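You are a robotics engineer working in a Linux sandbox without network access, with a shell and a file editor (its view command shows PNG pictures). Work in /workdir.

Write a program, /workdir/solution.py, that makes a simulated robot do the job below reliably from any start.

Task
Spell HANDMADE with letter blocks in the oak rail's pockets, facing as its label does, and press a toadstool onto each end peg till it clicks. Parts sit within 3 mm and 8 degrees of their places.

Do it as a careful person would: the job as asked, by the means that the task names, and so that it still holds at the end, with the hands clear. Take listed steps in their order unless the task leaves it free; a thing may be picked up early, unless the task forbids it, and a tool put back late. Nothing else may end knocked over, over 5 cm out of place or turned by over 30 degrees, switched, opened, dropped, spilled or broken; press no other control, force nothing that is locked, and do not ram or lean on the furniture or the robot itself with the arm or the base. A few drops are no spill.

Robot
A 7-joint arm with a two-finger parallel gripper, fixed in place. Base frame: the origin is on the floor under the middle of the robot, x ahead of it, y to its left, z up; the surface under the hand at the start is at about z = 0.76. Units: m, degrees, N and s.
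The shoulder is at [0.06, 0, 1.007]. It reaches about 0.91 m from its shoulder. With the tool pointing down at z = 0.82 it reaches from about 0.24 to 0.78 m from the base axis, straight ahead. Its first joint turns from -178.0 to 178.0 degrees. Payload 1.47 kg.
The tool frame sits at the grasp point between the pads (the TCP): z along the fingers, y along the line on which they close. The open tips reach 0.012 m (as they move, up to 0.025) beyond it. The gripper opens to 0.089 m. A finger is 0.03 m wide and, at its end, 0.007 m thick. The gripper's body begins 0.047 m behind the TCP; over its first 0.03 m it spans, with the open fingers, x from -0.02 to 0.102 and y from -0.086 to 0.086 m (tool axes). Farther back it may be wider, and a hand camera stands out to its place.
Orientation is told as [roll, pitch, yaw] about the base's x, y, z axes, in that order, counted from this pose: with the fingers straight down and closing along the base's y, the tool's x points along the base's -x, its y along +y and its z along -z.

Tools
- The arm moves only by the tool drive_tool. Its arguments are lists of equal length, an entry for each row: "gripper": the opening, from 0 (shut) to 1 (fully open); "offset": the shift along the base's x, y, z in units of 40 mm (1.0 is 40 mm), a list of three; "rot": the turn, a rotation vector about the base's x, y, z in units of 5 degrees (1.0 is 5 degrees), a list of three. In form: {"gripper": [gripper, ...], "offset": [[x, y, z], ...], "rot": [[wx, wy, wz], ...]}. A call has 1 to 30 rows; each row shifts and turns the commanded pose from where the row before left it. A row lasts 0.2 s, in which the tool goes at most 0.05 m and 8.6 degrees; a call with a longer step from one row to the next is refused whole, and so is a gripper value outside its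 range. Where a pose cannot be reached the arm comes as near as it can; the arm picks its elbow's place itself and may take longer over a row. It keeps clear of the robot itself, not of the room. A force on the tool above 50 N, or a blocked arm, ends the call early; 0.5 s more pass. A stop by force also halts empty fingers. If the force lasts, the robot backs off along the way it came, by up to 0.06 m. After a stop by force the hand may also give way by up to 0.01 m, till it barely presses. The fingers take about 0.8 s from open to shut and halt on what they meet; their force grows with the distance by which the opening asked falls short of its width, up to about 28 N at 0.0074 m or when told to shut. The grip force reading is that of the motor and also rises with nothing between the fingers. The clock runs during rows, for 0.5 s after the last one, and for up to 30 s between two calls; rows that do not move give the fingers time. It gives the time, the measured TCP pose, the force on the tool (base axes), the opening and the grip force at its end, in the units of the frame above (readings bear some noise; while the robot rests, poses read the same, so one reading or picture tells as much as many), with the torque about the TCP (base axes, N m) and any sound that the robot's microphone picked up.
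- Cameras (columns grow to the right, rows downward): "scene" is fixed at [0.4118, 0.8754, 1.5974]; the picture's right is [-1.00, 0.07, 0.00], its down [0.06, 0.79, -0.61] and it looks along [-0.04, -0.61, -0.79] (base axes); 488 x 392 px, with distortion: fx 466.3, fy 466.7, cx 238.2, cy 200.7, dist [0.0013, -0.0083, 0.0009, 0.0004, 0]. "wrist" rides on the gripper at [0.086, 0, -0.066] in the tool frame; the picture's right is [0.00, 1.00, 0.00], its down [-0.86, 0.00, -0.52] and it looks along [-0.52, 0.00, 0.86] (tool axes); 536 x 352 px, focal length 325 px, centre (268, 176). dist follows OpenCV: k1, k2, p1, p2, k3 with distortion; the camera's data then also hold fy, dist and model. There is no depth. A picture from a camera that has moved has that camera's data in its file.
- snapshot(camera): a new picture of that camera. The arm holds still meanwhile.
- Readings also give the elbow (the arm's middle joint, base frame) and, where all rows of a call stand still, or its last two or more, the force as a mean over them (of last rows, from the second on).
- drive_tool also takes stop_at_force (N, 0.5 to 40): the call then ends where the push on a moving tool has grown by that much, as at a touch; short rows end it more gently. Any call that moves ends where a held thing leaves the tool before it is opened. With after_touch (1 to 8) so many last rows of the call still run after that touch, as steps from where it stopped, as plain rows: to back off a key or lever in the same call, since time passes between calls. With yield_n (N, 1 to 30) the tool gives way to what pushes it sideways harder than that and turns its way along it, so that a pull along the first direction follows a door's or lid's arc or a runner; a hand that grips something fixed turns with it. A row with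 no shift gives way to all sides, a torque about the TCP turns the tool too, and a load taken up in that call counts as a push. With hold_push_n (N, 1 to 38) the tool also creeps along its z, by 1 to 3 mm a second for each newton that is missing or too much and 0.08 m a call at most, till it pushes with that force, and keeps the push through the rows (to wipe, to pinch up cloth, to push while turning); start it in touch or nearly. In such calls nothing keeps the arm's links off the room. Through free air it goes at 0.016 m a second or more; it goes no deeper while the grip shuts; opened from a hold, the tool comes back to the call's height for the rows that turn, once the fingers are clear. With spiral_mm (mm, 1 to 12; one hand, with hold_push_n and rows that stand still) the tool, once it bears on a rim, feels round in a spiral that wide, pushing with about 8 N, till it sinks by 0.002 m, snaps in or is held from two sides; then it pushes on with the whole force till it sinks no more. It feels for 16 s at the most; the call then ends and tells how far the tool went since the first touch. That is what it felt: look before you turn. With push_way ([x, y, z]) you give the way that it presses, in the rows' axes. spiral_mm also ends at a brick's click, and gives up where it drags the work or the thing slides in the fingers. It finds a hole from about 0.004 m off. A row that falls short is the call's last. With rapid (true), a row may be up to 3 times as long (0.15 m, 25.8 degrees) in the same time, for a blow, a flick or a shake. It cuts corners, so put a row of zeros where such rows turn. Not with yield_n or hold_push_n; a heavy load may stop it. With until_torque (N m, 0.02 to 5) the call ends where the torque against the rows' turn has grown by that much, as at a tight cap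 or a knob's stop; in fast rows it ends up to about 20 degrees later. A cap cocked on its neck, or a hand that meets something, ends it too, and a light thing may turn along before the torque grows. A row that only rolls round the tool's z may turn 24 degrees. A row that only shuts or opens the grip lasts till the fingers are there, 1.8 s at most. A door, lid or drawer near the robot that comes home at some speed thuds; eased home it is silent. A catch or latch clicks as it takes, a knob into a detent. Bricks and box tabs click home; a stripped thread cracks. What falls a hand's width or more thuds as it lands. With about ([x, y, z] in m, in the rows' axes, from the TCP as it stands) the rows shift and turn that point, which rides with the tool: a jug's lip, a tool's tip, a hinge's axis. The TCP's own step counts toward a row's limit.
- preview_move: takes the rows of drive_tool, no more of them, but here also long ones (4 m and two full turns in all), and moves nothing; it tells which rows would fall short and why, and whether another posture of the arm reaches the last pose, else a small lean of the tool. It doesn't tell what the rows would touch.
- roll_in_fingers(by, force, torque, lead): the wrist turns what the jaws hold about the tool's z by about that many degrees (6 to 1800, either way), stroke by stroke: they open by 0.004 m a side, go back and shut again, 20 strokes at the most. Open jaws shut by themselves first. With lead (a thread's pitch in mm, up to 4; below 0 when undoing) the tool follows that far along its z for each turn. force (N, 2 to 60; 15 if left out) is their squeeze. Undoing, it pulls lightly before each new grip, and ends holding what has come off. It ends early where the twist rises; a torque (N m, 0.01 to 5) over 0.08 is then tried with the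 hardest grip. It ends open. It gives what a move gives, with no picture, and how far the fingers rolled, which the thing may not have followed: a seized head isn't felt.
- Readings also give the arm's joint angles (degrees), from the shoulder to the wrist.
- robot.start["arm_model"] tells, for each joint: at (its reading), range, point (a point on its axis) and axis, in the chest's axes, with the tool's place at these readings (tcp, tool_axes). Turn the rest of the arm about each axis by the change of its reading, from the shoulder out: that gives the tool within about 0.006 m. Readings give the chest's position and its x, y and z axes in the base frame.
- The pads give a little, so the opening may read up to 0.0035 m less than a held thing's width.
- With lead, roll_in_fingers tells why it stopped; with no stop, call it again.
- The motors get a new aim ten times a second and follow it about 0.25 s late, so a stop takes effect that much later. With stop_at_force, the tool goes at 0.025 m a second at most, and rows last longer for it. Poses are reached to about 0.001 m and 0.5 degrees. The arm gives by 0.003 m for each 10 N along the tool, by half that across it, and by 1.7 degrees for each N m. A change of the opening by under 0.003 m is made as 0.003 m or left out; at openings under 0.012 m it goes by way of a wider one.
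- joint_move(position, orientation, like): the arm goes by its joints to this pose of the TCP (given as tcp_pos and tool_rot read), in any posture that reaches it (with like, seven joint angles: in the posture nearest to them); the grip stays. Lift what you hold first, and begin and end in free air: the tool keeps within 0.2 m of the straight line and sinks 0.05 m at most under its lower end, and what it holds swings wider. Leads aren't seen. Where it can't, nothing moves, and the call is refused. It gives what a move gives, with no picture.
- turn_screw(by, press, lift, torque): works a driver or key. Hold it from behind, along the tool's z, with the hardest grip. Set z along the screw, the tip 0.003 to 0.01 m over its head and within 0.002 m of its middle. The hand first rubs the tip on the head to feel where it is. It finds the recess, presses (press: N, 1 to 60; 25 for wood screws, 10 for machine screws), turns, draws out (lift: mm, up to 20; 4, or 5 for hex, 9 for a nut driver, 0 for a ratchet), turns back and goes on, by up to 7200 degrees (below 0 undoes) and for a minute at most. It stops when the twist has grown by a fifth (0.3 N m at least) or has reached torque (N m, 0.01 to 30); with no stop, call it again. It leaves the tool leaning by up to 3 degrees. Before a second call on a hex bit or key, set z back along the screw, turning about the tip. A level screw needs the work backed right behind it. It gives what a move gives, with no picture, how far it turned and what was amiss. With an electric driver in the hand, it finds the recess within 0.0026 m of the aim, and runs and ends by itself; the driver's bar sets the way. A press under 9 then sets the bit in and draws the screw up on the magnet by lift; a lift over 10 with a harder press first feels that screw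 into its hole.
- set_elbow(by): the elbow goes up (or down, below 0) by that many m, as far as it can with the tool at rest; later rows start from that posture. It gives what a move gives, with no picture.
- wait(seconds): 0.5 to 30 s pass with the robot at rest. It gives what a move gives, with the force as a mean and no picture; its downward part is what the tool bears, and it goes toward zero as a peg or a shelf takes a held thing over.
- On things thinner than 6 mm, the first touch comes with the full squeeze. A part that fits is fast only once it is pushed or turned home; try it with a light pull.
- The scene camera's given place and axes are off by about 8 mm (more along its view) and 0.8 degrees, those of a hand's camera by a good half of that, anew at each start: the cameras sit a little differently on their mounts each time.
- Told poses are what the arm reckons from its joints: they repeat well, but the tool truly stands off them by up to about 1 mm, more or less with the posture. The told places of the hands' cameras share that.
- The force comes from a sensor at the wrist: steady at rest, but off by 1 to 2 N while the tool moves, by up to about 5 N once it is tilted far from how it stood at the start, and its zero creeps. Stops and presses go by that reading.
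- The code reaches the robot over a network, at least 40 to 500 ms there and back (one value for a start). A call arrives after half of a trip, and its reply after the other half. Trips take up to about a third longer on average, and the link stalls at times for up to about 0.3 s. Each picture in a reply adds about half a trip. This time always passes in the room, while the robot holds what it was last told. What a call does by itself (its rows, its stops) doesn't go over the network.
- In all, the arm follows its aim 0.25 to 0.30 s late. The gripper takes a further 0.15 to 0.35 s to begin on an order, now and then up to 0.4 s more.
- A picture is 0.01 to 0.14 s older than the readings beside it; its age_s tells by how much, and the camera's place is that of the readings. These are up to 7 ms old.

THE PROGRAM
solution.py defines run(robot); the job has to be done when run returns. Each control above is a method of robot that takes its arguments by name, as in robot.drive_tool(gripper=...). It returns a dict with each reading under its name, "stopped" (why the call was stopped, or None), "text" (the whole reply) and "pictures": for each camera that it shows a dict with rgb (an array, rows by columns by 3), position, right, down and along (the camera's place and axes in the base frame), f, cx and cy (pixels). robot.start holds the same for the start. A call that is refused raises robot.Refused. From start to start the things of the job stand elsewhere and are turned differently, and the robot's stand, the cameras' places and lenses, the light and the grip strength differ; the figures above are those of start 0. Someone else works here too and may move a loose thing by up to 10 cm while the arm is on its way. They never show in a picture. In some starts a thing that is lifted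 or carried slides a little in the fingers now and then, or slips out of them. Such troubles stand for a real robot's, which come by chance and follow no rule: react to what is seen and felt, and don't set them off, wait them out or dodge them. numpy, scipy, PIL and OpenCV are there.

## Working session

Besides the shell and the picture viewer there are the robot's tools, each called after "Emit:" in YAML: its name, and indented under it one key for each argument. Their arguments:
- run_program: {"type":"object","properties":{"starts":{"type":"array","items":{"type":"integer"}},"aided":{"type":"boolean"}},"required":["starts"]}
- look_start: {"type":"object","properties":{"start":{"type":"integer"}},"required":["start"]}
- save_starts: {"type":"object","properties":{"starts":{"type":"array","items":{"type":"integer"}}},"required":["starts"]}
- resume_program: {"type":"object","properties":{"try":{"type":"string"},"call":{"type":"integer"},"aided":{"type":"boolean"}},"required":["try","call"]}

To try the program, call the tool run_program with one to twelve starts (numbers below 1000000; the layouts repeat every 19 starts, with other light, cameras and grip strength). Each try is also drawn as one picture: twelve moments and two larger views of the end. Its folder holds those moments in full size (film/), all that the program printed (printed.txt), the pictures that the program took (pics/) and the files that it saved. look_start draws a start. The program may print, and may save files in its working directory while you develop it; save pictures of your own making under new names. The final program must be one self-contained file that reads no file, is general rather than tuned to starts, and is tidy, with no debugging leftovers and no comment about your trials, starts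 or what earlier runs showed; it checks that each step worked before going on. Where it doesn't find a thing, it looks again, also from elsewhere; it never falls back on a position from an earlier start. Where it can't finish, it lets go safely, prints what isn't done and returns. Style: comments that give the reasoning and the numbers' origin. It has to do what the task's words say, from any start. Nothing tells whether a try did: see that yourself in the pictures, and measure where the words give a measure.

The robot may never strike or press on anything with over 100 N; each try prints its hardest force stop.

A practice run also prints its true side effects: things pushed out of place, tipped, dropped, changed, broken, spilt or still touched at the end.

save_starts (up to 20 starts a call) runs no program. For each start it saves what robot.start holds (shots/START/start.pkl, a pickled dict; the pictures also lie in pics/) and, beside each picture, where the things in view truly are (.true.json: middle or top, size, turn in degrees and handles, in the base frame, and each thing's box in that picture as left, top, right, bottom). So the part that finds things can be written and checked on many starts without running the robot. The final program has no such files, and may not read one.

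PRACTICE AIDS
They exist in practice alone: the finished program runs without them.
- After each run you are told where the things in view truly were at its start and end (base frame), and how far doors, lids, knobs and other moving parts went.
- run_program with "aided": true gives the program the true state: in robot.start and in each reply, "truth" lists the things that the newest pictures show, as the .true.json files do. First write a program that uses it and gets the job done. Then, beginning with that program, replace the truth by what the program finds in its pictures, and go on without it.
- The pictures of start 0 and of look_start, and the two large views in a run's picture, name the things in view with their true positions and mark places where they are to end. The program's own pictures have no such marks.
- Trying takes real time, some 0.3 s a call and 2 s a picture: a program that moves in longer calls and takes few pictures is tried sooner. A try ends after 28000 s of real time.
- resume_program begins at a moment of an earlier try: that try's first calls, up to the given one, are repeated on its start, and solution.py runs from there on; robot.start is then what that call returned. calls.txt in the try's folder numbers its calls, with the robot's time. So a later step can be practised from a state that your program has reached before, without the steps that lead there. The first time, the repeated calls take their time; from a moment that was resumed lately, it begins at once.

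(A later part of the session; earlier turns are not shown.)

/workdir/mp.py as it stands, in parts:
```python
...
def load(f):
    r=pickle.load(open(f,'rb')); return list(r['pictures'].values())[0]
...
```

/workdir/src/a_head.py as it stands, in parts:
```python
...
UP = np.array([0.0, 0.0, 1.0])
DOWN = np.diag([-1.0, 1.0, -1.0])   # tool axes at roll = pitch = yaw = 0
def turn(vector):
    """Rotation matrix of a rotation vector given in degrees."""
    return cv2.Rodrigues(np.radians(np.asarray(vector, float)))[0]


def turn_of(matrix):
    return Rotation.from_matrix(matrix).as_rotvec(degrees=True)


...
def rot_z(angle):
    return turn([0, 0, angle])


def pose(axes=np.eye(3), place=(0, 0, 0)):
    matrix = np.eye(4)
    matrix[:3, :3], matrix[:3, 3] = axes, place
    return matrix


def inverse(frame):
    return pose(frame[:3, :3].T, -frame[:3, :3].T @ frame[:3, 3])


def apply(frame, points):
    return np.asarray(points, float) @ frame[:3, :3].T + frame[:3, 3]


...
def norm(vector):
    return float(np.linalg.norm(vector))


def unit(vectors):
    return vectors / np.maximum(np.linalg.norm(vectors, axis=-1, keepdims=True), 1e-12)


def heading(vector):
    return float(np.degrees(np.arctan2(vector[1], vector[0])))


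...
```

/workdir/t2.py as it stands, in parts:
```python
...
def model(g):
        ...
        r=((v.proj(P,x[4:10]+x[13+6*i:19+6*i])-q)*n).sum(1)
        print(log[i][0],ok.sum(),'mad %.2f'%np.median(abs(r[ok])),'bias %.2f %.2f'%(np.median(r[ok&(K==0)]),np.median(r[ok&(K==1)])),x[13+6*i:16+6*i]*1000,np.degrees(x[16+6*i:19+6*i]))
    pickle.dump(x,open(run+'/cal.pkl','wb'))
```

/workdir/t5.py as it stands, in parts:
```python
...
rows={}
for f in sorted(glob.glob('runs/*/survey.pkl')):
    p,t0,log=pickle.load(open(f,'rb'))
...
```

View /workdir/v/a.png

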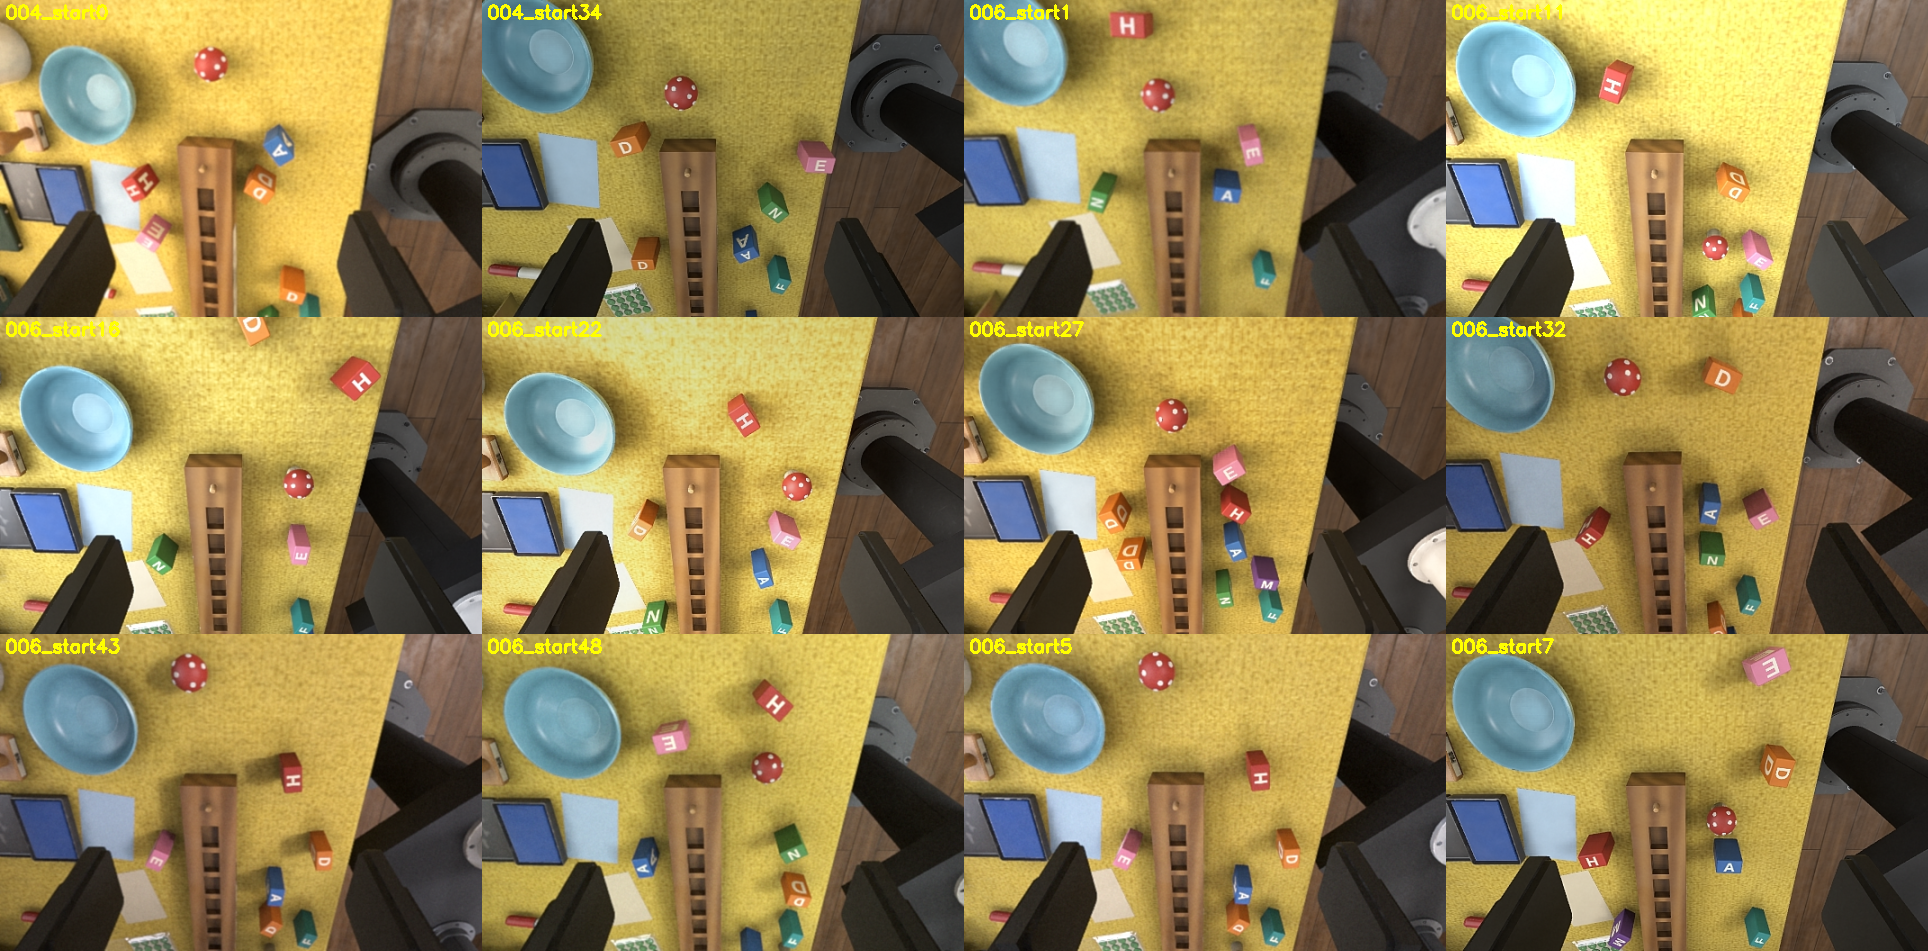

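```bash
cd /workdir && cat > src/a2_models.py <<'E'
# ---------------------------------------------------------------- the things of the job
# Sizes are in metres and are the parts' own, measured from close-up pictures.

WORD = "HANDMADE"
TOADSTOOL = "toadstool"
TABLE_Z = 0.76                               # from the task; the survey refines it

# Rail frame: middle of its top face, x in reading direction, the label on the -y side.
RAIL = np.array([0.46, 0.07, 0.04])
POCKET = np.array([0.0356, 0.0236, 0.012])
POCKET_X = (np.arange(8) - 3.5) * 0.044
PEG_X, PEG_HEIGHT = (-0.203, 0.203), 0.011

# Block frame: its middle, z up, the front letter on the -y face. Edges are eased by about 1 mm.
BLOCK = np.array([0.034, 0.022, 0.05])
CORNERS = np.array(list(itertools.product((-1, 1), repeat=3)))
BLOCK_HULL = np.concatenate([CORNERS * (BLOCK / 2 - 0.0009 * (1 - axis)) for axis in np.eye(3)])

# Toadstool frame: half way up its axis. The cap is widest at its rim, just above that point.
CAP_RADIUS, STEM_RADIUS, TOADSTOOL_HEIGHT, RIM_Z = 0.019, 0.0105, 0.047, 0.001


def lathe(profile, count=32):
    angles = np.linspace(0, 2 * np.pi, count, endpoint=False)
    return np.array([[r * np.cos(a), r * np.sin(a), z] for r, z in profile for a in angles])


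CAP_HULL = lathe([(CAP_RADIUS * np.cos(a), RIM_Z + (TOADSTOOL_HEIGHT / 2 - RIM_Z) * np.sin(a))
                  for a in np.radians([0, 12, 24, 36, 48, 60, 72, 86])])
STEM_HULL = lathe([(STEM_RADIUS, -TOADSTOOL_HEIGHT / 2), (STEM_RADIUS, RIM_Z)])


def box(low, high, frame=np.eye(4)):
    """A solid as (frame at its middle, half sizes)."""
    low, high = np.minimum(low, high), np.maximum(low, high)
    return frame @ pose(place=(low + high) / 2), (high - low) / 2


def rail_box(rail):
    return box([-RAIL[0] / 2, -RAIL[1] / 2, -RAIL[2]], [RAIL[0] / 2, RAIL[1] / 2, 0], rail)


def solids(kind, frame):
    if kind != TOADSTOOL:
        return [(frame, BLOCK / 2)]
    # Three turned boxes come near enough to the round cap.
    side, top = 0.8 * CAP_RADIUS, TOADSTOOL_HEIGHT / 2
    cap = [box([-side, -side, RIM_Z], [side, side, top - 0.003], frame @ pose(rot_z(a))) for a in (0, 30, 60)]
    return cap + [box([-0.009, -0.009, -top], [0.009, 0.009, top], frame)]


def hull_points(kind):
    return np.concatenate([CAP_HULL, STEM_HULL]) if kind == TOADSTOOL else BLOCK_HULL


def fingertip(opening):
    """How far the tips stand beyond the TCP: they swing on 55 mm links (25 mm shut, 12 mm open)."""
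    return 0.0255 - 0.055 + np.sqrt(0.055 ** 2 - (opening / 2 - 0.009) ** 2)


def finger_boxes(opening, tool=np.eye(4)):
    """Tip, shank, knuckle and link of each finger: (thickness, from, to behind the tip)."""
    tip = fingertip(opening)
    steps = ((0.007, 0, 0.018), (0.0125, 0.018, 0.040), (0.021, 0.040, 0.055), (0.04, 0.055, 0.09))
    return [box([-0.015, side * opening / 2, tip - far], [0.015, side * (opening / 2 + thick), tip - near], tool)
            for side in (-1, 1) for thick, near, far in steps]


E
cat > src/c_view.py <<'E'
# ---------------------------------------------------------------- pictures

CLOTH = np.array([1.165, 1.0, 0.47])   # the cloth's colour over its green; serves as white balance


def ramp(values, zero, one):
    return np.clip((values - zero) / (one - zero), 0, 1)


def box_distance(points, solid):
    """Signed distance of points from a box, negative inside."""
    frame, half = solid
    gap = np.abs((points - frame[:3, 3]) @ frame[:3, :3]) - half
    return np.linalg.norm(np.maximum(gap, 0), axis=-1) + np.minimum(gap.max(axis=-1), 0)


class View:
    """One picture with its camera's pose, and the fingers that stand in it."""

    def __init__(self, picture, mount=np.eye(4), fingers=()):
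        u, _, vt = np.linalg.svd(np.array([picture[key] for key in ("right", "down", "along")]).T)
        self.told = pose(u @ vt, picture["position"])
        self.frame = self.told @ mount
        self.fingers = list(fingers)
        self.focal = picture["f"]
        self.matrix = np.array([[self.focal, 0, picture["cx"]],
                                [0, picture.get("fy", self.focal), picture["cy"]], [0, 0, 1]])
        rgb = np.asarray(picture["rgb"], np.float32) / 255
        if picture.get("dist") is not None:
            rgb = cv2.undistort(rgb, self.matrix, np.asarray(picture["dist"], float))
        self.size = np.array(rgb.shape[1::-1])
        # The lens blurs in linear light, so only there does an edge's steepest point stay put.
        self.light = cv2.GaussianBlur(rgb ** 2.2, (0, 0), 0.7)
        self.rgb = cv2.GaussianBlur(rgb, (0, 0), 0.6)
        hue, saturation, value = cv2.split(cv2.cvtColor(self.rgb, cv2.COLOR_RGB2HSV))
        cloth = (abs(hue - 50) < 14) & (saturation > 0.4) & (value > 0.25) & (value < 0.97)
        if cloth.sum() > 2000:
            seen = np.median(self.rgb[cloth], axis=0)
            self.rgb *= np.clip(CLOTH * seen[1] / seen, 0.85, 1.15).astype(np.float32)
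        self.hsv = cv2.cvtColor(self.rgb, cv2.COLOR_RGB2HSV)
        # White ink on any of the paints stands out in the weakest colour channel.
        self.ink = np.log(self.rgb.min(axis=2) + 0.06)
        self.masks = {}

    @property
    def place(self):
        return self.frame[:3, 3]

    def project(self, points):
        rays = ((points - self.place) @ self.frame[:3, :3]) @ self.matrix.T
        return rays[..., :2] / np.maximum(rays[..., 2:], 1e-3)

    def rays(self, pixels):
        pixels = np.asarray(pixels, float)
        flat = np.concatenate([pixels, np.ones_like(pixels[..., :1])], axis=-1)
        return unit(flat @ np.linalg.inv(self.matrix).T @ self.frame[:3, :3].T)

    def on_level(self, pixels, height):
        rays = self.rays(pixels)
        return self.place + rays * (height - self.place[2]) / np.minimum(rays[..., 2:], -0.05)

    @staticmethod
    def sample(image, pixels):
        flat = np.clip(pixels, -10, 2000).astype(np.float32).reshape(-1, pixels.shape[-2], 2)
        values = cv2.remap(image, flat, None, cv2.INTER_LINEAR, borderMode=cv2.BORDER_REPLICATE)
        return values.reshape(pixels.shape[:-1] + image.shape[2:])

    def shows(self, points, others=(), border=3.0, margin=0.0012):
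        """Which points lie in the picture and are not hidden by a finger or one of the other boxes."""
        pixels = self.project(points)
        shown = ((pixels > border) & (pixels < self.size - 1 - border)).all(axis=-1)
        shown &= (points - self.place) @ self.frame[:3, 2] > 0.03
        for frame, half in self.fingers + list(others):
            start = (self.place - frame[:3, 3]) @ frame[:3, :3]
            way = (points - self.place) @ frame[:3, :3] + 1e-12
            low, high = (-half - margin - start) / way, (half + margin - start) / way
            enter, leave = np.minimum(low, high).max(axis=-1), np.maximum(low, high).min(axis=-1)
            shown &= ~((enter < leave) & (enter < 1) & (leave > 0))
        return shown

    def uncovered(self, others=(), margin=0.002):
        """The pixels that neither a finger nor one of the other boxes takes up."""
        mask = np.ones(self.size[::-1], np.float32)
        for frame, half in self.fingers + list(others):
            corners = apply(frame, CORNERS * (half + margin))
            if ((corners - self.place) @ self.frame[:3, 2]).min() > 0.005:
                cv2.fillConvexPoly(mask, cv2.convexHull(self.project(corners).astype(np.int32)), 0)
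        return mask

    def flatten(self, image, plane, span, cell):
        """The image laid onto the xy plane of a frame, over +-span; columns run along x, rows along y."""
        count = np.round(np.asarray(span) / cell).astype(int)
        local = inverse(self.frame) @ plane @ pose(place=[*(-count * cell), 0])
        warp = self.matrix @ np.column_stack([local[:3, 0] * cell, local[:3, 1] * cell, local[:3, 3]])
        return cv2.warpPerspective(image, warp, tuple(2 * count + 1), flags=cv2.INTER_LINEAR | cv2.WARP_INVERSE_MAP)

    def paint(self, name):
        """How much each pixel looks like one of the PAINTS, from 0 to 1."""
        if name not in self.masks:
            (hue_from, hue_to, soft), (pale, full), (dark, bright) = PAINTS[name]
            hue, saturation, value = cv2.split(self.hsv)
            off = abs((hue - (hue_from + hue_to) / 2 + 180) % 360 - 180) - (hue_to - hue_from) / 2
            self.masks[name] = (ramp(off, soft, 0) * ramp(saturation, pale, full)
                                * ramp(value, dark, bright)).astype(np.float32)
        return self.masks[name]


class Edges:
    """Where a picture shows the edges of a model.

    Each model point comes with the outward normal of the plane through its edge and the
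    camera. `offsets` is how many pixels further out the edge was seen, and `gradients` how
    many pixels the point goes outward per metre that it moves."""

    def __init__(self, view, points, normals, reach, inside=None, darker=None):
        self.points = points
        across = (normals @ view.frame[:3, :3])[:, :2]
        depth = (points - view.place) @ view.frame[:3, 2]
        self.gradients = normals * (view.focal / depth / np.linalg.norm(across, axis=1))[:, None]
        self.offsets, self.found = np.zeros(len(points)), np.zeros(len(points), bool)
        if not len(points):
            return
        steps = np.arange(-reach - 2, reach + 2.01, 0.5)
        pixels = view.project(points)[:, None] + steps[:, None] * unit(across)[:, None]
        colours = view.sample(view.rgb, pixels)
        change = colours[:, 5:-3] - colours[:, 3:-5]
        strength = np.linalg.norm(change, axis=2)
        if darker is not None:
            strength[darker] *= change[darker].sum(axis=2) > 0
        appeal = np.sqrt(strength) * np.exp(-0.3 * (steps[4:-4] / reach) ** 2)
        if inside is not None:
            paint = view.sample(inside, pixels)
            appeal *= (0.2 + paint[:, :-8]) * (1.3 - paint[:, 8:])
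        rows, best = np.arange(len(points)), appeal.argmax(axis=1)
        # Within a pixel of that choice, the steepest point in linear light is the edge.
        light = view.sample(view.light, pixels)
        level = np.sqrt(light[rows, best + 2] + light[rows, best + 6] + 0.01)
        slope = np.linalg.norm((light[:, 2:] - light[:, :-2]) / level[:, None], axis=2)
        near = best[:, None] + np.arange(1, 6)
        peak = near[rows, slope[rows[:, None], near].argmax(axis=1)]
        before, at, after = (slope[rows, peak + k] for k in (-1, 0, 1))
        bend = np.minimum(before - 2 * at + after, -1e-9)
        self.offsets = steps[peak + 1] + 0.5 * np.clip(0.5 * (before - after) / bend, -1, 1)
        self.found = (strength[rows, best] > 0.018) & (at >= before) & (at >= after)

    def by_motion(self, centre, axes):
        """Pixels per shift (m) and turn (radians) of the model about a centre, in the given axes."""
        return np.hstack([self.gradients @ axes, np.cross(self.points - centre, self.gradients) @ axes])

    def agreeing(self, within=1.0):
        return self.found & (abs(self.offsets) < within)


def solve(rows, offsets, state, sigma, tolerance):
    """The step that best explains the offsets, with outliers weighed down and a prior on state + step.

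    An edge point counts as good to 0.5 px: neighbours share their errors."""
    step = np.zeros(len(state))
    for scale in (3, 2, 1, 1):
        weights = 4 / (1 + ((offsets - rows @ step) / (scale * tolerance)) ** 2)
        scaled = rows * sigma
        normal = scaled.T @ (scaled * weights[:, None]) + np.eye(len(state))
        step = sigma * np.linalg.solve(normal, scaled.T @ (weights * offsets) - state / sigma)
    return step


def moved(frame, step, axes):
    return pose(turn(np.degrees(axes @ step[3:])) @ frame[:3, :3], frame[:3, 3] + axes @ step[:3])


def freedom(shifts, turns):
    """How far a fit may go from its first guess: millimetres and degrees."""
    return np.r_[np.array(shifts) / 1000, np.radians(turns)]


def fit(frame, measure, sigma, reaches, axes=np.eye(3)):
    """Move a frame until its model's edges lie on those seen; also gives the edges of the result."""
    state = np.zeros(6)
    for reach in reaches:
        edges = measure(frame, reach)
        rows = np.concatenate([e.by_motion(frame[:3, 3], axes)[e.found] for e in edges])
        offsets = np.concatenate([e.offsets[e.found] for e in edges])
        step = solve(rows, offsets, state, sigma, max(0.4, reach / 5))
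        frame, state = moved(frame, step, axes), state + step
    return frame, measure(frame, 2)


def support(edges):
    """Share and number of the model's visible edge points that the pictures bear out."""
    agree = np.concatenate([e.agreeing() for e in edges])
    return agree.sum() / max(len(agree), 1), int(agree.sum())


E
cat > src/d_rail.py <<'E'
# ---------------------------------------------------------------- seeing the rail

def rectangle(middle_x, size, spacing):
    """Points along a rectangle's sides with their outward normals."""
    rows = []
    for axis, side in itertools.product((0, 1), (-1, 1)):
        length = size[1 - axis] - 0.005
        for along in np.linspace(-length / 2, length / 2, max(3, int(length / spacing))):
            point, normal = np.array([middle_x, 0.0, 0.0]), np.zeros(3)
            point[axis] += side * size[axis] / 2
            point[1 - axis] += along
            normal[axis] = side
            rows.append(np.r_[point, normal])
    return np.array(rows)


POCKET_RIMS = np.concatenate([rectangle(x, POCKET, 0.004) for x in POCKET_X])
RAIL_RIMS = np.concatenate([POCKET_RIMS, rectangle(0, RAIL, 0.005)])


def rail_edges(view, rail, reach, others=()):
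    points, outward = apply(rail, RAIL_RIMS[:, :3]), RAIL_RIMS[:, 3:] @ rail[:3, :3].T
    normals = unit(np.cross(np.cross(UP, outward), points - view.place))
    normals *= np.sign((normals * outward).sum(axis=1))[:, None]
    shown = view.shows(points, others, border=reach + 2, margin=0.002)
    in_pocket = np.arange(len(points)) < len(POCKET_RIMS)
    return Edges(view, points[shown], normals[shown], reach, darker=in_pocket[shown])


def match_rail(view, guess, span, yaws, cell, others=(), margin=0.002):
    """Slide a drawing of the rail over the picture laid flat at the rail's height.

    Pockets count by their dark insides, the outline by any change of colour, the top by
    being wooden. Returns (score, frame); a whole rail in plain view scores about 2."""
    half = np.round((RAIL[:2] / 2 + 0.008) / cell).astype(int)
    x, y = np.meshgrid(*(np.arange(-n, n + 1) * cell for n in half))
    pocket_x = abs(x[..., None] - POCKET_X).min(axis=2)
    pockets = ramp(pocket_x - POCKET[0] / 2, cell, -cell) * ramp(abs(y) - POCKET[1] / 2, cell, -cell)
    top = ramp(abs(x) - RAIL[0] / 2, cell, -cell) * ramp(abs(y) - RAIL[1] / 2, cell, -cell)
    drawings = [-np.gradient(pockets, axis=1), -np.gradient(pockets, axis=0),
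                abs(np.gradient(top, axis=1)), abs(np.gradient(top, axis=0)), top - pockets]
    drawings = [(weight * d / abs(d).sum()).astype(np.float32)
                for weight, d in zip((0.5, 0.4, 0.25, 0.4, 0.6), drawings)]
    layers = np.dstack([np.log(view.rgb + 0.05), view.paint("wood")])
    valid = view.uncovered(others, margin)
    best = (-np.inf, guess)
    for yaw in yaws:
        plane, extent = guess @ pose(rot_z(yaw)), half * cell + span
        flat = view.flatten(layers, plane, extent, cell)
        seen = cv2.erode(view.flatten(valid, plane, extent, cell), np.ones((5, 5))) > 0.99
        slopes = [cv2.Sobel(flat[..., :3], -1, *order) / 8 for order in ((1, 0), (0, 1))]
        features = [np.clip(s.mean(axis=2) / 0.1, -1, 1) for s in slopes]
        features += [np.clip(np.linalg.norm(s, axis=2) / 0.15, 0, 1) for s in slopes] + [flat[..., 3]]
        score = sum(cv2.matchTemplate(f * seen, d, cv2.TM_CCORR) for f, d in zip(features, drawings))
        _, peak, _, at = cv2.minMaxLoc(score)
        if peak > best[0]:
            shift = (np.array(at) - (np.array(score.shape[::-1]) - 1) / 2) * cell
            best = (peak, plane @ pose(place=[*shift, 0]))
    return best


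def search_rail(view, level):
    """The best place for the rail anywhere in a picture."""
    middle = view.on_level(view.size / 2, level)
    _, rail = match_rail(view, pose(place=middle), 0.5, np.arange(-90, 90, 3.0), 0.004)
    return match_rail(view, rail, 0.05, np.arange(-3, 3.1, 0.75), 0.002)


def calibrate(views, rail):
    """Find the rail's pose and the wrist camera's true mount together, from views on all sides.

    The mount's priors are the task's (5 mm, 0.5 degrees). Each view also gets a small error
    of its own, since the arm stands up to 1 mm off the pose that it tells."""
    used, sightings = [], []
    for view in views:
        _, seen = match_rail(view, rail, 0.02, (-1.5, 0, 1.5), 0.0015, margin=0.007)
        seen, edges = fit(seen, lambda frame, reach, v=view: [rail_edges(v, frame, reach)],
                          freedom((5, 5, 5), (0.7, 0.7, 1.5)), (5, 4, 3, 2))
        share, count = support(edges)
        if share > 0.6 and count > 70:
            used.append(view)
            sightings.append((edges[0], seen))
    mount, slips = np.eye(4), [np.eye(4) for _ in used]
    sigma = np.r_[freedom((50, 50, 1.0), (0.1, 0.1, 5)), freedom((5, 5, 5), (0.6, 0.6, 0.6)),
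                  np.tile(freedom((0.4, 0.4, 0.4), (0.05, 0.05, 0.05)), len(used))]
    state = np.zeros(len(sigma))
    for reach in (None, None, 3, 2, 2) if used else ():
        rows, offsets = [], []
        for k, view in enumerate(used):
            camera = view.told @ mount @ slips[k]
            if reach:
                view.frame = camera
                edges = rail_edges(view, rail, reach)
                seen, gap = rail, 0.0
            else:
                # At first the edges are those of the view's own fit, which may lie many pixels off.
                edges, seen = sightings[k]
                expected = apply(view.frame @ inverse(camera) @ rail @ inverse(seen), edges.points)
                gap = (edges.gradients * (edges.points - expected)).sum(axis=1)
            block = np.zeros((len(edges.points), len(sigma)))
            block[:, :6] = edges.by_motion(seen[:3, 3], np.eye(3))
            block[:, 6:12] = block[:, 12 + 6 * k:18 + 6 * k] = -edges.by_motion(view.place, view.frame[:3, :3])
            good = edges.found if reach else edges.agreeing()
            rows.append(block[good])
            offsets.append((edges.offsets + gap)[good])
        step = solve(np.concatenate(rows), np.concatenate(offsets), state, sigma, 0.4 if reach else 3.0)
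        state += step
        rail = moved(rail, step[:6], np.eye(3))
        mount, *slips = [f @ moved(np.eye(4), s, np.eye(3)) for f, s in zip([mount] + slips, step[6:].reshape(-1, 6))]
    for view in views:
        view.frame = view.told @ mount
    return pose(rot_z(heading(rail[:3, 0])), rail[:3, 3]), mount, len(used)


def label_contrast(views, rail, side):
    """How much paler than the bare wood beside it the middle of a long side looks, or None if unseen.

    The label covers +-0.1 m along the rail, from 9 to 33 mm under the top."""
    x, z = np.meshgrid(np.arange(-0.2, 0.2, 0.004), (-0.016, -0.021, -0.026))
    points = apply(rail, np.stack([x, np.full_like(x, side * RAIL[1] / 2), z], axis=-1))
    middle, beside = [], []
    for view in views:
        facing = unit(view.place - points) @ rail[:3, 1] * side > 0.2
        shown = view.shows(points) & facing
        saturation = view.sample(view.hsv, view.project(points))[..., 1]
        middle += list(saturation[shown & (abs(x) < 0.09)])
        beside += list(saturation[shown & (abs(x) > 0.11)])
    return np.median(beside) - np.median(middle) if min(len(middle), len(beside)) > 40 else None


E
cat > src/a3_paints.py <<'E'
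# Paints as (hue from, to, softness), (saturation for 0, for 1), (value for 0, for 1).
PAINTS = {
    "wood": ((14, 36, 6), (0.12, 0.25), (0.05, 0.12)),
    "cloth": ((43, 62, 4), (0.25, 0.38), (0.1, 0.2)),
}


E
cat > lib.py <<'E'
import glob,pickle,sys,time
for f in sorted(glob.glob('/workdir/src/*.py'),key=lambda f:(f.split('/')[-1].split('_')[0])): exec(compile(open(f).read(),f,'exec'))
np.set_printoptions(suppress=True,precision=2,linewidth=200)
cv2.setNumThreads(1)
NAMES={'red':'H','blue':'A','green':'N','orange':'D','purple':'M','pink':'E','teal':'F','black':'W','wooden':'toadstool'}
def true_things(tr):
    return [(NAMES[t['name'].split()[0]],pose(rot_z(t['yaw']),np.array(t['centre'])),t) for t in tr if 'letter' in t['name'] or 'toad' in t['name']]
def true_rail(tr):
    r=[t for t in tr if 'rail' in t['name']][0]; return pose(rot_z(r['yaw']),[*r['centre'][:2],0.8])
E
cat > t6.py <<'E'
from lib import *
import json
for s in range(19):
    d=pickle.load(open(f'shots/{s}/start.pkl','rb'));tr=true_rail(json.load(open(f'shots/{s}/pics/000_scene.true.json'))['things'])
    o=[]
    t=time.time()
    for c in('scene','wrist'):
        tool=pose(DOWN,d['tcp_pos'])
        sc,r=search_rail(View(d['pictures'][c],fingers=finger_boxes(.089,tool) if c=='wrist' else ()),0.8)
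        e=inverse(tr)@r; o.append('%s %.2f %s %.1f'%(c,sc,np.round(e[:2,3]*1000),heading(e[:3,0])))
    print(s,*o,'%.1fs'%(time.time()-t),d['pictures']['scene']['dist'][0])
E
cat > t7.py <<'E'
from lib import *
for f in sorted(glob.glob('runs/*/survey.pkl')):
    p,t0,log=pickle.load(open(f,'rb'));tr=true_rail(t0);t=time.time()
    vs=[View(l[1],fingers=finger_boxes(.089,l[3])) for l in log]
    sc,r=match_rail(vs[1],tr@pose(rot_z(2),[.015,-.012,0]),0.06,np.arange(-5,5.1,1),0.002,margin=.007)
    r,m,n=calibrate(vs,r); e=inverse(tr)@r
    print(f[9:-11],'%.2f'%sc,n,e[:3,3]*1000,'%.2f'%heading(e[:3,0]),m[:3,3]*1000,turn_of(m[:3,:3]),np.array([support([rail_edges(v,r,2)])[0] for v in vs]),'%.2f %.2f'%(label_contrast(vs,r,-1),label_contrast(vs,r,1) or 9),'%.1fs'%(time.time()-t))
    pickle.dump((r,m),open(f.replace('survey','cal2'),'wb'))
E
python3 t6.py & python3 t7.py > /tmp/t7.txt; wait; cat /tmp/t7.txt
```

```text
0 scene 1.87 [13. -5.] 0.5 wrist 1.48 [ 3. -9.] 0.5 1.8s 0.0013
1 scene 1.78 [-8. -5.] -0.3 wrist 1.11 [136.   2.] -0.3 1.7s 0.0013
2 scene 1.65 [-13.   2.] 0.0 wrist 1.54 [-7. -1.] 0.0 1.8s 0.0013
3 scene 1.80 [14.  3.] 0.5 wrist 1.31 [34.  2.] 0.5 1.8s 0.0013
4 scene 1.86 [-3. 12.] -0.5 wrist 1.84 [ 7. -1.] -0.5 1.7s 0.0013
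5 scene 1.73 [-16.  -8.] 0.5 wrist 1.42 [-4. -3.] -1.0 1.7s 0.0013
6 scene 1.90 [3. 3.] -0.5 wrist 1.49 [3. 8.] 0.3 1.6s 0.0013
7 scene 1.83 [12. -2.] 0.0 wrist 0.84 [ 433. -309.] -1.5 1.6s 0.0013
8 scene 1.52 [14.  9.] 0.0 wrist 0.87 [ 511. -261.] 0.0 1.6s 0.0013
9 scene 1.84 [ 3. -1.] 0.7 wrist 0.79 [170.   4.] 0.0 1.6s 0.0013
10 scene 1.98 [-1.  1.] -0.3 wrist 1.73 [-2. -2.] -0.3 1.6s 0.0013
11 scene 1.73 [ 8. -1.] 0.0 wrist 1.29 [6. 1.] -0.7 1.6s 0.0013
12 scene 1.36 [34. 26.] -0.5 wrist 1.36 [-6.  1.] -0.5 1.6s 0.0013
13 scene 1.75 [20.  3.] 0.7 wrist 1.24 [-2. -1.] 0.0 1.6s 0.0013
14 scene 1.74 [-23.   2.] 0.7 wrist 1.28 [3. 1.] 0.7 1.6s 0.0013
15 scene 1.75 [21.  8.] 0.0 wrist 0.82 [ 432. -374.] -3.0 1.6s 0.0013
16 scene 1.72 [-17.  -4.] -0.3 wrist 1.13 [-142.   -2.] -0.3 1.6s 0.0013
17 scene 1.89 [  0. -15.] 0.0 wrist 1.02 [134.   4.] 1.5 1.6s 0.0013
18 scene 1.84 [-5. -1.] 0.0 wrist 1.47 [ 7. -3.] -0.7 1.5s 0.0013
start0 1.37 10 [-0.64 -0.55 -0.07] 0.27 [ 5.63  3.08 -1.36] [0.04 0.21 0.12] [1.   0.95 0.96 0.94 0.98 0.9  0.91 0.84 0.97 0.81 0.99] 0.41 -0.02 0.7s
start34 1.22 10 [42.93 -0.    0.03] 0.15 [ 0.66 -0.88 -6.45] [-0.27  0.67 -0.02] [0.73 0.84 0.89 0.87 0.97 0.75 0.81 0.84 0.92 0.68 0.86] 0.40 -0.05 0.9s
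start1 1.36 11 [-0.76  0.36 -0.25] 0.11 [ 0.17 -0.85 -3.65] [ 0.01  0.33 -0.7 ] [0.99 0.93 0.92 0.76 0.92 0.92 0.83 0.92 0.94 0.96 0.92] 0.40 -0.03 0.8s
start11 1.33 10 [46.2   1.51  0.12] -0.11 [-2.38  1.02  4.56] [ 0.11  0.5  -0.53] [0.69 0.84 0.86 0.85 0.98 0.74 0.84 0.87 0.93 0.61 0.77] 0.38 -0.04 0.7s
start16 1.39 10 [-1.81 -0.72  0.1 ] -0.13 [-2.61  0.33  3.69] [-0.54 -0.28 -0.34] [0.96 0.97 0.96 0.94 0.99 0.93 0.88 0.95 0.97 0.89 0.94] 0.35 -0.04 0.9s
start22 1.34 11 [ 1.06  1.15 -0.38] 0.27 [-4.13  1.52 -1.6 ] [-0.09  0.63 -0.17] [0.99 0.94 0.91 0.85 0.99 0.91 0.89 0.99 0.99 0.91 0.99] 0.40 -0.03 0.9s
start27 1.27 10 [42.81  0.54 -0.02] 0.03 [ 3.22  0.89 -4.66] [-0.38 -0.22  0.31] [0.69 0.91 0.89 0.85 0.95 0.76 0.79 0.87 0.89 0.6  0.8 ] 0.44 -0.03 0.9s
start32 1.33 9 [-0.53 -1.78 -0.05] 0.35 [1.13 6.09 9.08] [-0.14  0.07  0.68] [0.94 0.98 0.93 0.99 0.98 1.   0.97 0.97 0.95 0.88 0.99] 0.41 -0.02 0.8s
start43 1.40 9 [-0.27 -1.72 -0.08] -0.32 [ 1.95  1.95 -1.6 ] [ 0.08  0.1  -0.62] [0.93 0.94 0.98 0.99 0.97 0.98 0.96 0.91 0.92 0.84 0.97] 0.39 0.01 0.8s
start48 1.39 11 [-2.01 -1.3   0.04] -0.25 [-2.03 -2.8   2.01] [-0.37  0.15  0.08] [0.88 0.92 0.99 0.94 0.97 0.97 0.95 0.96 0.96 0.89 0.99] 0.38 -0.03 0.7s
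start5 1.29 9 [-0.91  0.88 -0.19] -0.37 [-1.02  4.02 -1.79] [ 0.04  0.1  -0.17] [0.92 0.97 0.94 0.91 0.99 0.97 0.96 0.92 0.93 0.88 0.95] 0.37 -0.03 0.7s
start7 1.12 10 [44.41  1.73  0.38] -0.01 [-3.5   3.07 11.61] [0.44 0.13 0.1 ] [0.68 0.86 0.89 0.88 0.97 0.76 0.82 0.85 0.94 0.61 0.86] 0.38 -0.04 0.7s
```

```bash
cd /workdir && python3 - <<'E'
s=open('src/d_rail.py').read()
s=s.replace("""    layers = np.dstack(""","""    # Where the picture could show a part of the drawing and doesn't, that counts against the place.
    drawings.append(-0.3 * sum(abs(d) for d in drawings))
    layers = np.dstack(""")
s=s.replace("for s in slopes] + [flat[..., 3]]","for s in slopes]\n        features += [flat[..., 3], np.float32(1)]")
s=s.replace("scores about 2.","scores about 1.2.")
s=s.replace('''def calibrate(''','''def count_pockets(views, rail):
    """One view of a part of the rail can be off by whole pockets; all views together settle it."""
    places = [rail @ pose(place=[k * (POCKET_X[1] - POCKET_X[0]), 0, 0]) for k in range(-3, 4)]
    return max(places, key=lambda p: sum(match_rail(v, p, 0.018, [0], 0.003, margin=0.007)[0] for v in views))


def calibrate(''')
s=s.replace("freedom((5, 5, 5), (0.6, 0.6, 0.6))","freedom((5, 5, 9), (0.6, 0.6, 0.6))").replace("(5 mm, 0.5 degrees)","(5 mm, more along its view, and 0.6 degrees)")
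s=s.replace("freedom((5, 5, 5), (0.7, 0.7, 1.5)), (5, 4, 3, 2))","freedom((8, 8, 8), (0.7, 0.7, 1.5)), (8, 6, 4, 3, 2))")
open('src/d_rail.py','w').write(s)
s=open('t7.py').read()
s=s.replace("    r,m,n=calibrate(vs,r);","    r=count_pockets(vs,r@pose(place=[.044,0,0]));r,m,n=calibrate(vs,r);r,m,n=calibrate(vs,r) if 0 else (r,m,n);")
open('t7.py','w').write(s)
E
python3 t6.py | cut -c1-70 > /tmp/t6.txt & python3 t7.py | cut -c1-170; wait; paste - - < /tmp/t6.txt
cat > t8.py <<'E'
from lib import *
acc={}
for f in sorted(glob.glob('runs/*/survey.pkl')):
    p,t0,log=pickle.load(open(f,'rb'));r,m=pickle.load(open(f.replace('survey','cal2'),'rb'))
    for l in log:
        v=View(l[1],m,finger_boxes(.089,l[3])); th=true_things(l[2]); allb={id(t):solids(k,F) for k,F,t in th}
        def add(key,P,others):
            ok=v.shows(P,others,margin=.003)
            if ok.sum(): acc.setdefault(key,[]).append(v.sample(v.hsv,v.project(P)[None])[0][ok])
        for k,F,t in th:
            others=[rail_box(r)]+[b for i,bs in allb.items() if i!=id(t) for b in bs]
            if k==TOADSTOOL:
                add((k,'cap'),apply(F,np.array([[0,0,.012],[.008,0,.012],[-.008,0,.012],[0,.008,.012],[0,-.008,.012]])),others); continue
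            add((k,'top'),apply(F,np.array([[x,y,.025] for x in(-.0125,.0125) for y in(-.005,0,.005)])),others)
            for n,pts in(([1,0,0],[[.017,y,z] for y in(-.004,.004) for z in(-.015,0,.015)]),([-1,0,0],[[-.017,y,z] for y in(-.004,.004) for z in(-.015,0,.015)]),([0,1,0],[[y,.011,z] for y in(-.01,.01) for z in(-.015,0,.015)])):
                if unit(v.place-F[:3,3])@F[:3,:3]@n>.4: add((k,'side'),apply(F,np.array(pts)),others)
        oth=[b for bs in allb.values() for b in bs]
        add(('rail','top'),apply(r,np.array([[x,y,0] for x in np.arange(-.22,.22,.02) for y in(-.028,-.018,.018,.028)])),oth)
        for sd in(-1,1):
            if (apply(inverse(r),v.place)[1]*sd>.09): add(('rail','side'),apply(r,np.array([[x,sd*.035,z] for x in (-.2,-.16,-.12,.12,.16,.2) for z in(-.012,-.028)])),oth)
            if (apply(inverse(r),v.place)[0]*sd>.28): add(('rail','side'),apply(r,np.array([[sd*.23,y,z] for y in (-.02,0,.02) for z in(-.012,-.028)])),oth)
        add(('cloth',''),apply(r,np.array([[x,y,-.04] for x in np.arange(-.35,.25,.02) for y in(-.12,-.08,-.045)])),oth+[rail_box(r)])
for k in sorted(acc):
    a=np.concatenate(acc[k]);h=a[:,0]
    if k[0] in('H','E',TOADSTOOL): h=(h+180)%360-180
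    q=[1,5,50,95,99]
    print(k,len(a),np.round(np.percentile(h,q)),np.percentile(a[:,1],q),np.percentile(a[:,2],q))
E
python3 t8.py
```

```text
start0 0.89 10 [-0.64 -0.55 -0.05] 0.26 [ 5.61  3.11 -1.39] [0.04 0.21 0.13] [1.   0.95 0.95 0.93 0.98 0.91 0.91 0.84 0.97 0.79 0.99] 0.41 -0.02 1.3s
start34 0.71 11 [-1.12 -0.1  -0.22] 0.16 [ 0.68 -1.1  -6.36] [-0.3   0.66 -0.02] [0.99 0.94 0.96 0.93 0.98 0.92 0.96 0.95 0.98 0.97 0.97] 0.41 -0.04 1.2s
start1 0.88 11 [-0.76  0.36 -0.17] 0.12 [ 0.19 -0.82 -3.72] [ 0.01  0.32 -0.7 ] [0.99 0.93 0.92 0.77 0.93 0.92 0.82 0.92 0.94 0.96 0.92] 0.40 -0.03 1.2s
start11 0.85 11 [2.3  1.62 0.08] -0.09 [-2.21  1.26  4.64] [ 0.15  0.46 -0.55] [0.97 0.95 0.94 0.93 0.98 0.96 0.94 0.96 0.99 0.89 0.91] 0.40 -0.04 1.0s
start16 0.92 9 [-1.89 -0.72  0.01] -0.13 [-2.64  0.2   3.82] [-0.54 -0.27 -0.34] [0.96 0.97 0.96 0.96 0.99 0.93 0.89 0.95 0.97 0.88 0.94] 0.35 -0.04 1.0s
start22 0.86 10 [ 1.05  1.11 -0.35] 0.28 [-4.18  1.5  -1.6 ] [-0.1   0.63 -0.18] [0.99 0.94 0.91 0.85 0.99 0.94 0.9  0.98 0.98 0.92 0.99] 0.40 -0.03 1.1s
start27 0.78 11 [-1.15  0.46  0.02] 0.05 [ 3.29  1.17 -4.65] [-0.34 -0.24  0.3 ] [0.97 1.   0.97 0.93 0.98 0.95 0.93 0.98 0.94 0.88 0.92] 0.44 -0.02 1.0s
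start32 0.86 9 [-0.53 -1.77 -0.2 ] 0.35 [1.13 6.01 9.23] [-0.14  0.07  0.68] [0.94 0.98 0.93 0.99 0.98 1.   0.96 0.97 0.96 0.89 0.98] 0.41 -0.02 1.1s
start43 0.92 9 [-0.27 -1.72 -0.05] -0.32 [ 1.96  1.94 -1.61] [ 0.07  0.1  -0.63] [0.93 0.94 0.98 0.99 0.97 0.98 0.96 0.91 0.92 0.83 0.97] 0.39 0.01 1.0s
start48 0.91 11 [-2.01 -1.3   0.  ] -0.25 [-2.05 -2.83  2.06] [-0.37  0.15  0.09] [0.88 0.92 0.99 0.95 0.98 0.97 0.95 0.96 0.96 0.91 0.99] 0.38 -0.03 1.0s
start5 0.81 9 [-0.91  0.88 -0.15] -0.37 [-1.02  4.04 -1.83] [ 0.04  0.1  -0.17] [0.93 0.97 0.94 0.91 0.99 0.97 0.95 0.92 0.93 0.88 0.95] 0.37 -0.03 1.1s
start7 0.61 9 [ 0.5   1.73 -0.04] 0.01 [-3.59  2.86 11.96] [0.45 0.13 0.09] [0.93 0.89 0.95 0.95 0.99 0.76 0.84 0.96 0.97 0.91 0.94] 0.39 -0.03 1.0s
0 scene 1.23 [13. -5.] 0.5 wrist 1.00 [ 3. -9.] 0.5 1.6s 0.0013	1 scene 1.14 [-8. -5.] -0.3 wrist 0.70 [2. 2.] -0.3 1.5s 0.0013
2 scene 1.01 [-13.   2.] 0.0 wrist 1.02 [-7. -1.] 0.0 1.5s 0.0013	3 scene 1.15 [14.  3.] 0.5 wrist 0.82 [-10.   1.] 0.5 1.6s 0.0013
4 scene 1.21 [-3. 12.] -0.5 wrist 1.22 [ 7. -1.] -0.5 1.6s 0.0013	5 scene 1.08 [-16.  -8.] 0.5 wrist 0.92 [-4. -3.] -1.0 1.6s 0.0013
6 scene 1.26 [3. 3.] -0.5 wrist 0.87 [3. 8.] 0.3 1.5s 0.0013	7 scene 1.18 [12. -2.] 0.0 wrist 0.44 [-7.  7.] 0.7 1.7s 0.0013
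8 scene 0.87 [14.  9.] 0.0 wrist 0.46 [5. 4.] -0.8 1.5s 0.0013	9 scene 1.20 [ 3. -1.] 0.7 wrist 0.54 [-6.  5.] 0.0 1.5s 0.0013
10 scene 1.34 [-1.  1.] -0.3 wrist 1.09 [-2. -2.] -0.3 1.4s 0.0013	11 scene 1.09 [ 8. -1.] 0.0 wrist 0.79 [6. 1.] -0.7 1.4s 0.0013
12 scene 0.71 [34. 26.] -0.5 wrist 0.90 [-6.  1.] -0.5 1.4s 0.0013	13 scene 1.11 [20.  3.] 0.7 wrist 0.82 [-2. -1.] 0.0 1.4s 0.0013
14 scene 1.09 [-23.   2.] 0.7 wrist 0.86 [3. 1.] 0.7 1.4s 0.0013	15 scene 1.11 [21.  8.] 0.0 wrist 0.30 [-11. -12.] 2.3 1.4s 0.0013
16 scene 1.08 [-17.  -4.] -0.3 wrist 0.78 [-10.  -2.] -0.3 1.4s 0.0013	17 scene 1.24 [  0. -15.] 0.0 wrist 0.66 [2. 2.] 0.8 1.4s 0.0013
18 scene 1.20 [-5. -1.] 0.0 wrist 0.88 [ 7. -3.] -0.7 1.4s 0.0013	
('A', 'side') 453 [ 85. 203. 214. 217. 220.] [0.12 0.22 0.44 0.55 0.57] [0.13 0.18 0.29 0.54 0.65]
('A', 'top') 610 [208. 214. 216. 219. 220.] [0.24 0.42 0.56 0.6  0.62] [0.49 0.53 0.66 0.82 0.94]
('D', 'side') 398 [23. 24. 26. 27. 34.] [0.72 0.78 0.85 0.88 0.89] [0.28 0.34 0.53 0.78 0.95]
('D', 'top') 631 [23. 24. 26. 33. 41.] [0.39 0.47 0.7  0.76 0.77] [0.68 0.71 0.87 1.03 1.04]
('E', 'side') 303 [-136.  -64.   -1.    9.  113.] [0.22 0.38 0.46 0.54 0.57] [0.27 0.32 0.57 0.98 1.01]
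('E', 'top') 350 [-101.  -41.  -19.  -11.   45.] [0.14 0.19 0.35 0.39 0.4 ] [0.73 0.77 0.94 1.02 1.03]
('F', 'side') 226 [ 83. 132. 155. 173. 174.] [0.31 0.36 0.46 0.53 0.55] [0.19 0.22 0.3  0.59 0.68]
('F', 'top') 325 [138. 167. 177. 180. 181.] [0.27 0.4  0.52 0.57 0.57] [0.38 0.44 0.58 0.74 0.78]
('H', 'side') 203 [ 7.  8. 12. 18. 21.] [0.7  0.74 0.78 0.82 0.83] [0.25 0.29 0.46 0.68 0.72]
('H', 'top') 282 [ 2.  2.  4. 14. 28.] [0.39 0.46 0.63 0.69 0.72] [0.58 0.6  0.8  0.99 1.03]
('M', 'side') 144 [ 27. 283. 305. 328. 344.] [0.29 0.33 0.37 0.41 0.43] [0.12 0.14 0.25 0.41 0.51]
('M', 'top') 237 [273. 275. 277. 285. 299.] [0.24 0.34 0.42 0.46 0.47] [0.39 0.43 0.57 0.68 0.72]
('N', 'side') 233 [ 70.  76.  90. 104. 106.] [0.44 0.47 0.57 0.67 0.71] [0.16 0.19 0.29 0.41 0.46]
('N', 'top') 358 [ 96. 105. 114. 117. 120.] [0.25 0.32 0.42 0.45 0.49] [0.44 0.48 0.63 0.81 0.85]
('W', 'side') 131 [32. 33. 38. 42. 44.] [0.24 0.28 0.39 0.59 0.66] [0.06 0.08 0.14 0.21 0.21]
('W', 'top') 176 [  8.  18.  57. 340. 347.] [0.01 0.02 0.05 0.23 0.29] [0.19 0.19 0.24 0.37 0.58]
('cloth', '') 4349 [42. 43. 45. 47. 48.] [0.55 0.57 0.61 0.65 0.68] [0.36 0.44 0.66 0.89 0.97]
('rail', 'side') 312 [30. 31. 33. 36. 37.] [0.55 0.57 0.69 0.73 0.74] [0.22 0.25 0.36 0.74 0.89]
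('rail', 'top') 6377 [22. 24. 28. 31. 32.] [0.18 0.28 0.48 0.55 0.58] [0.39 0.44 0.62 0.85 0.97]
('toadstool', 'cap') 472 [-0.  2.  4. 10. 28.] [0.08 0.19 0.59 0.66 0.68] [0.44 0.51 0.7  0.96 1.01]
```

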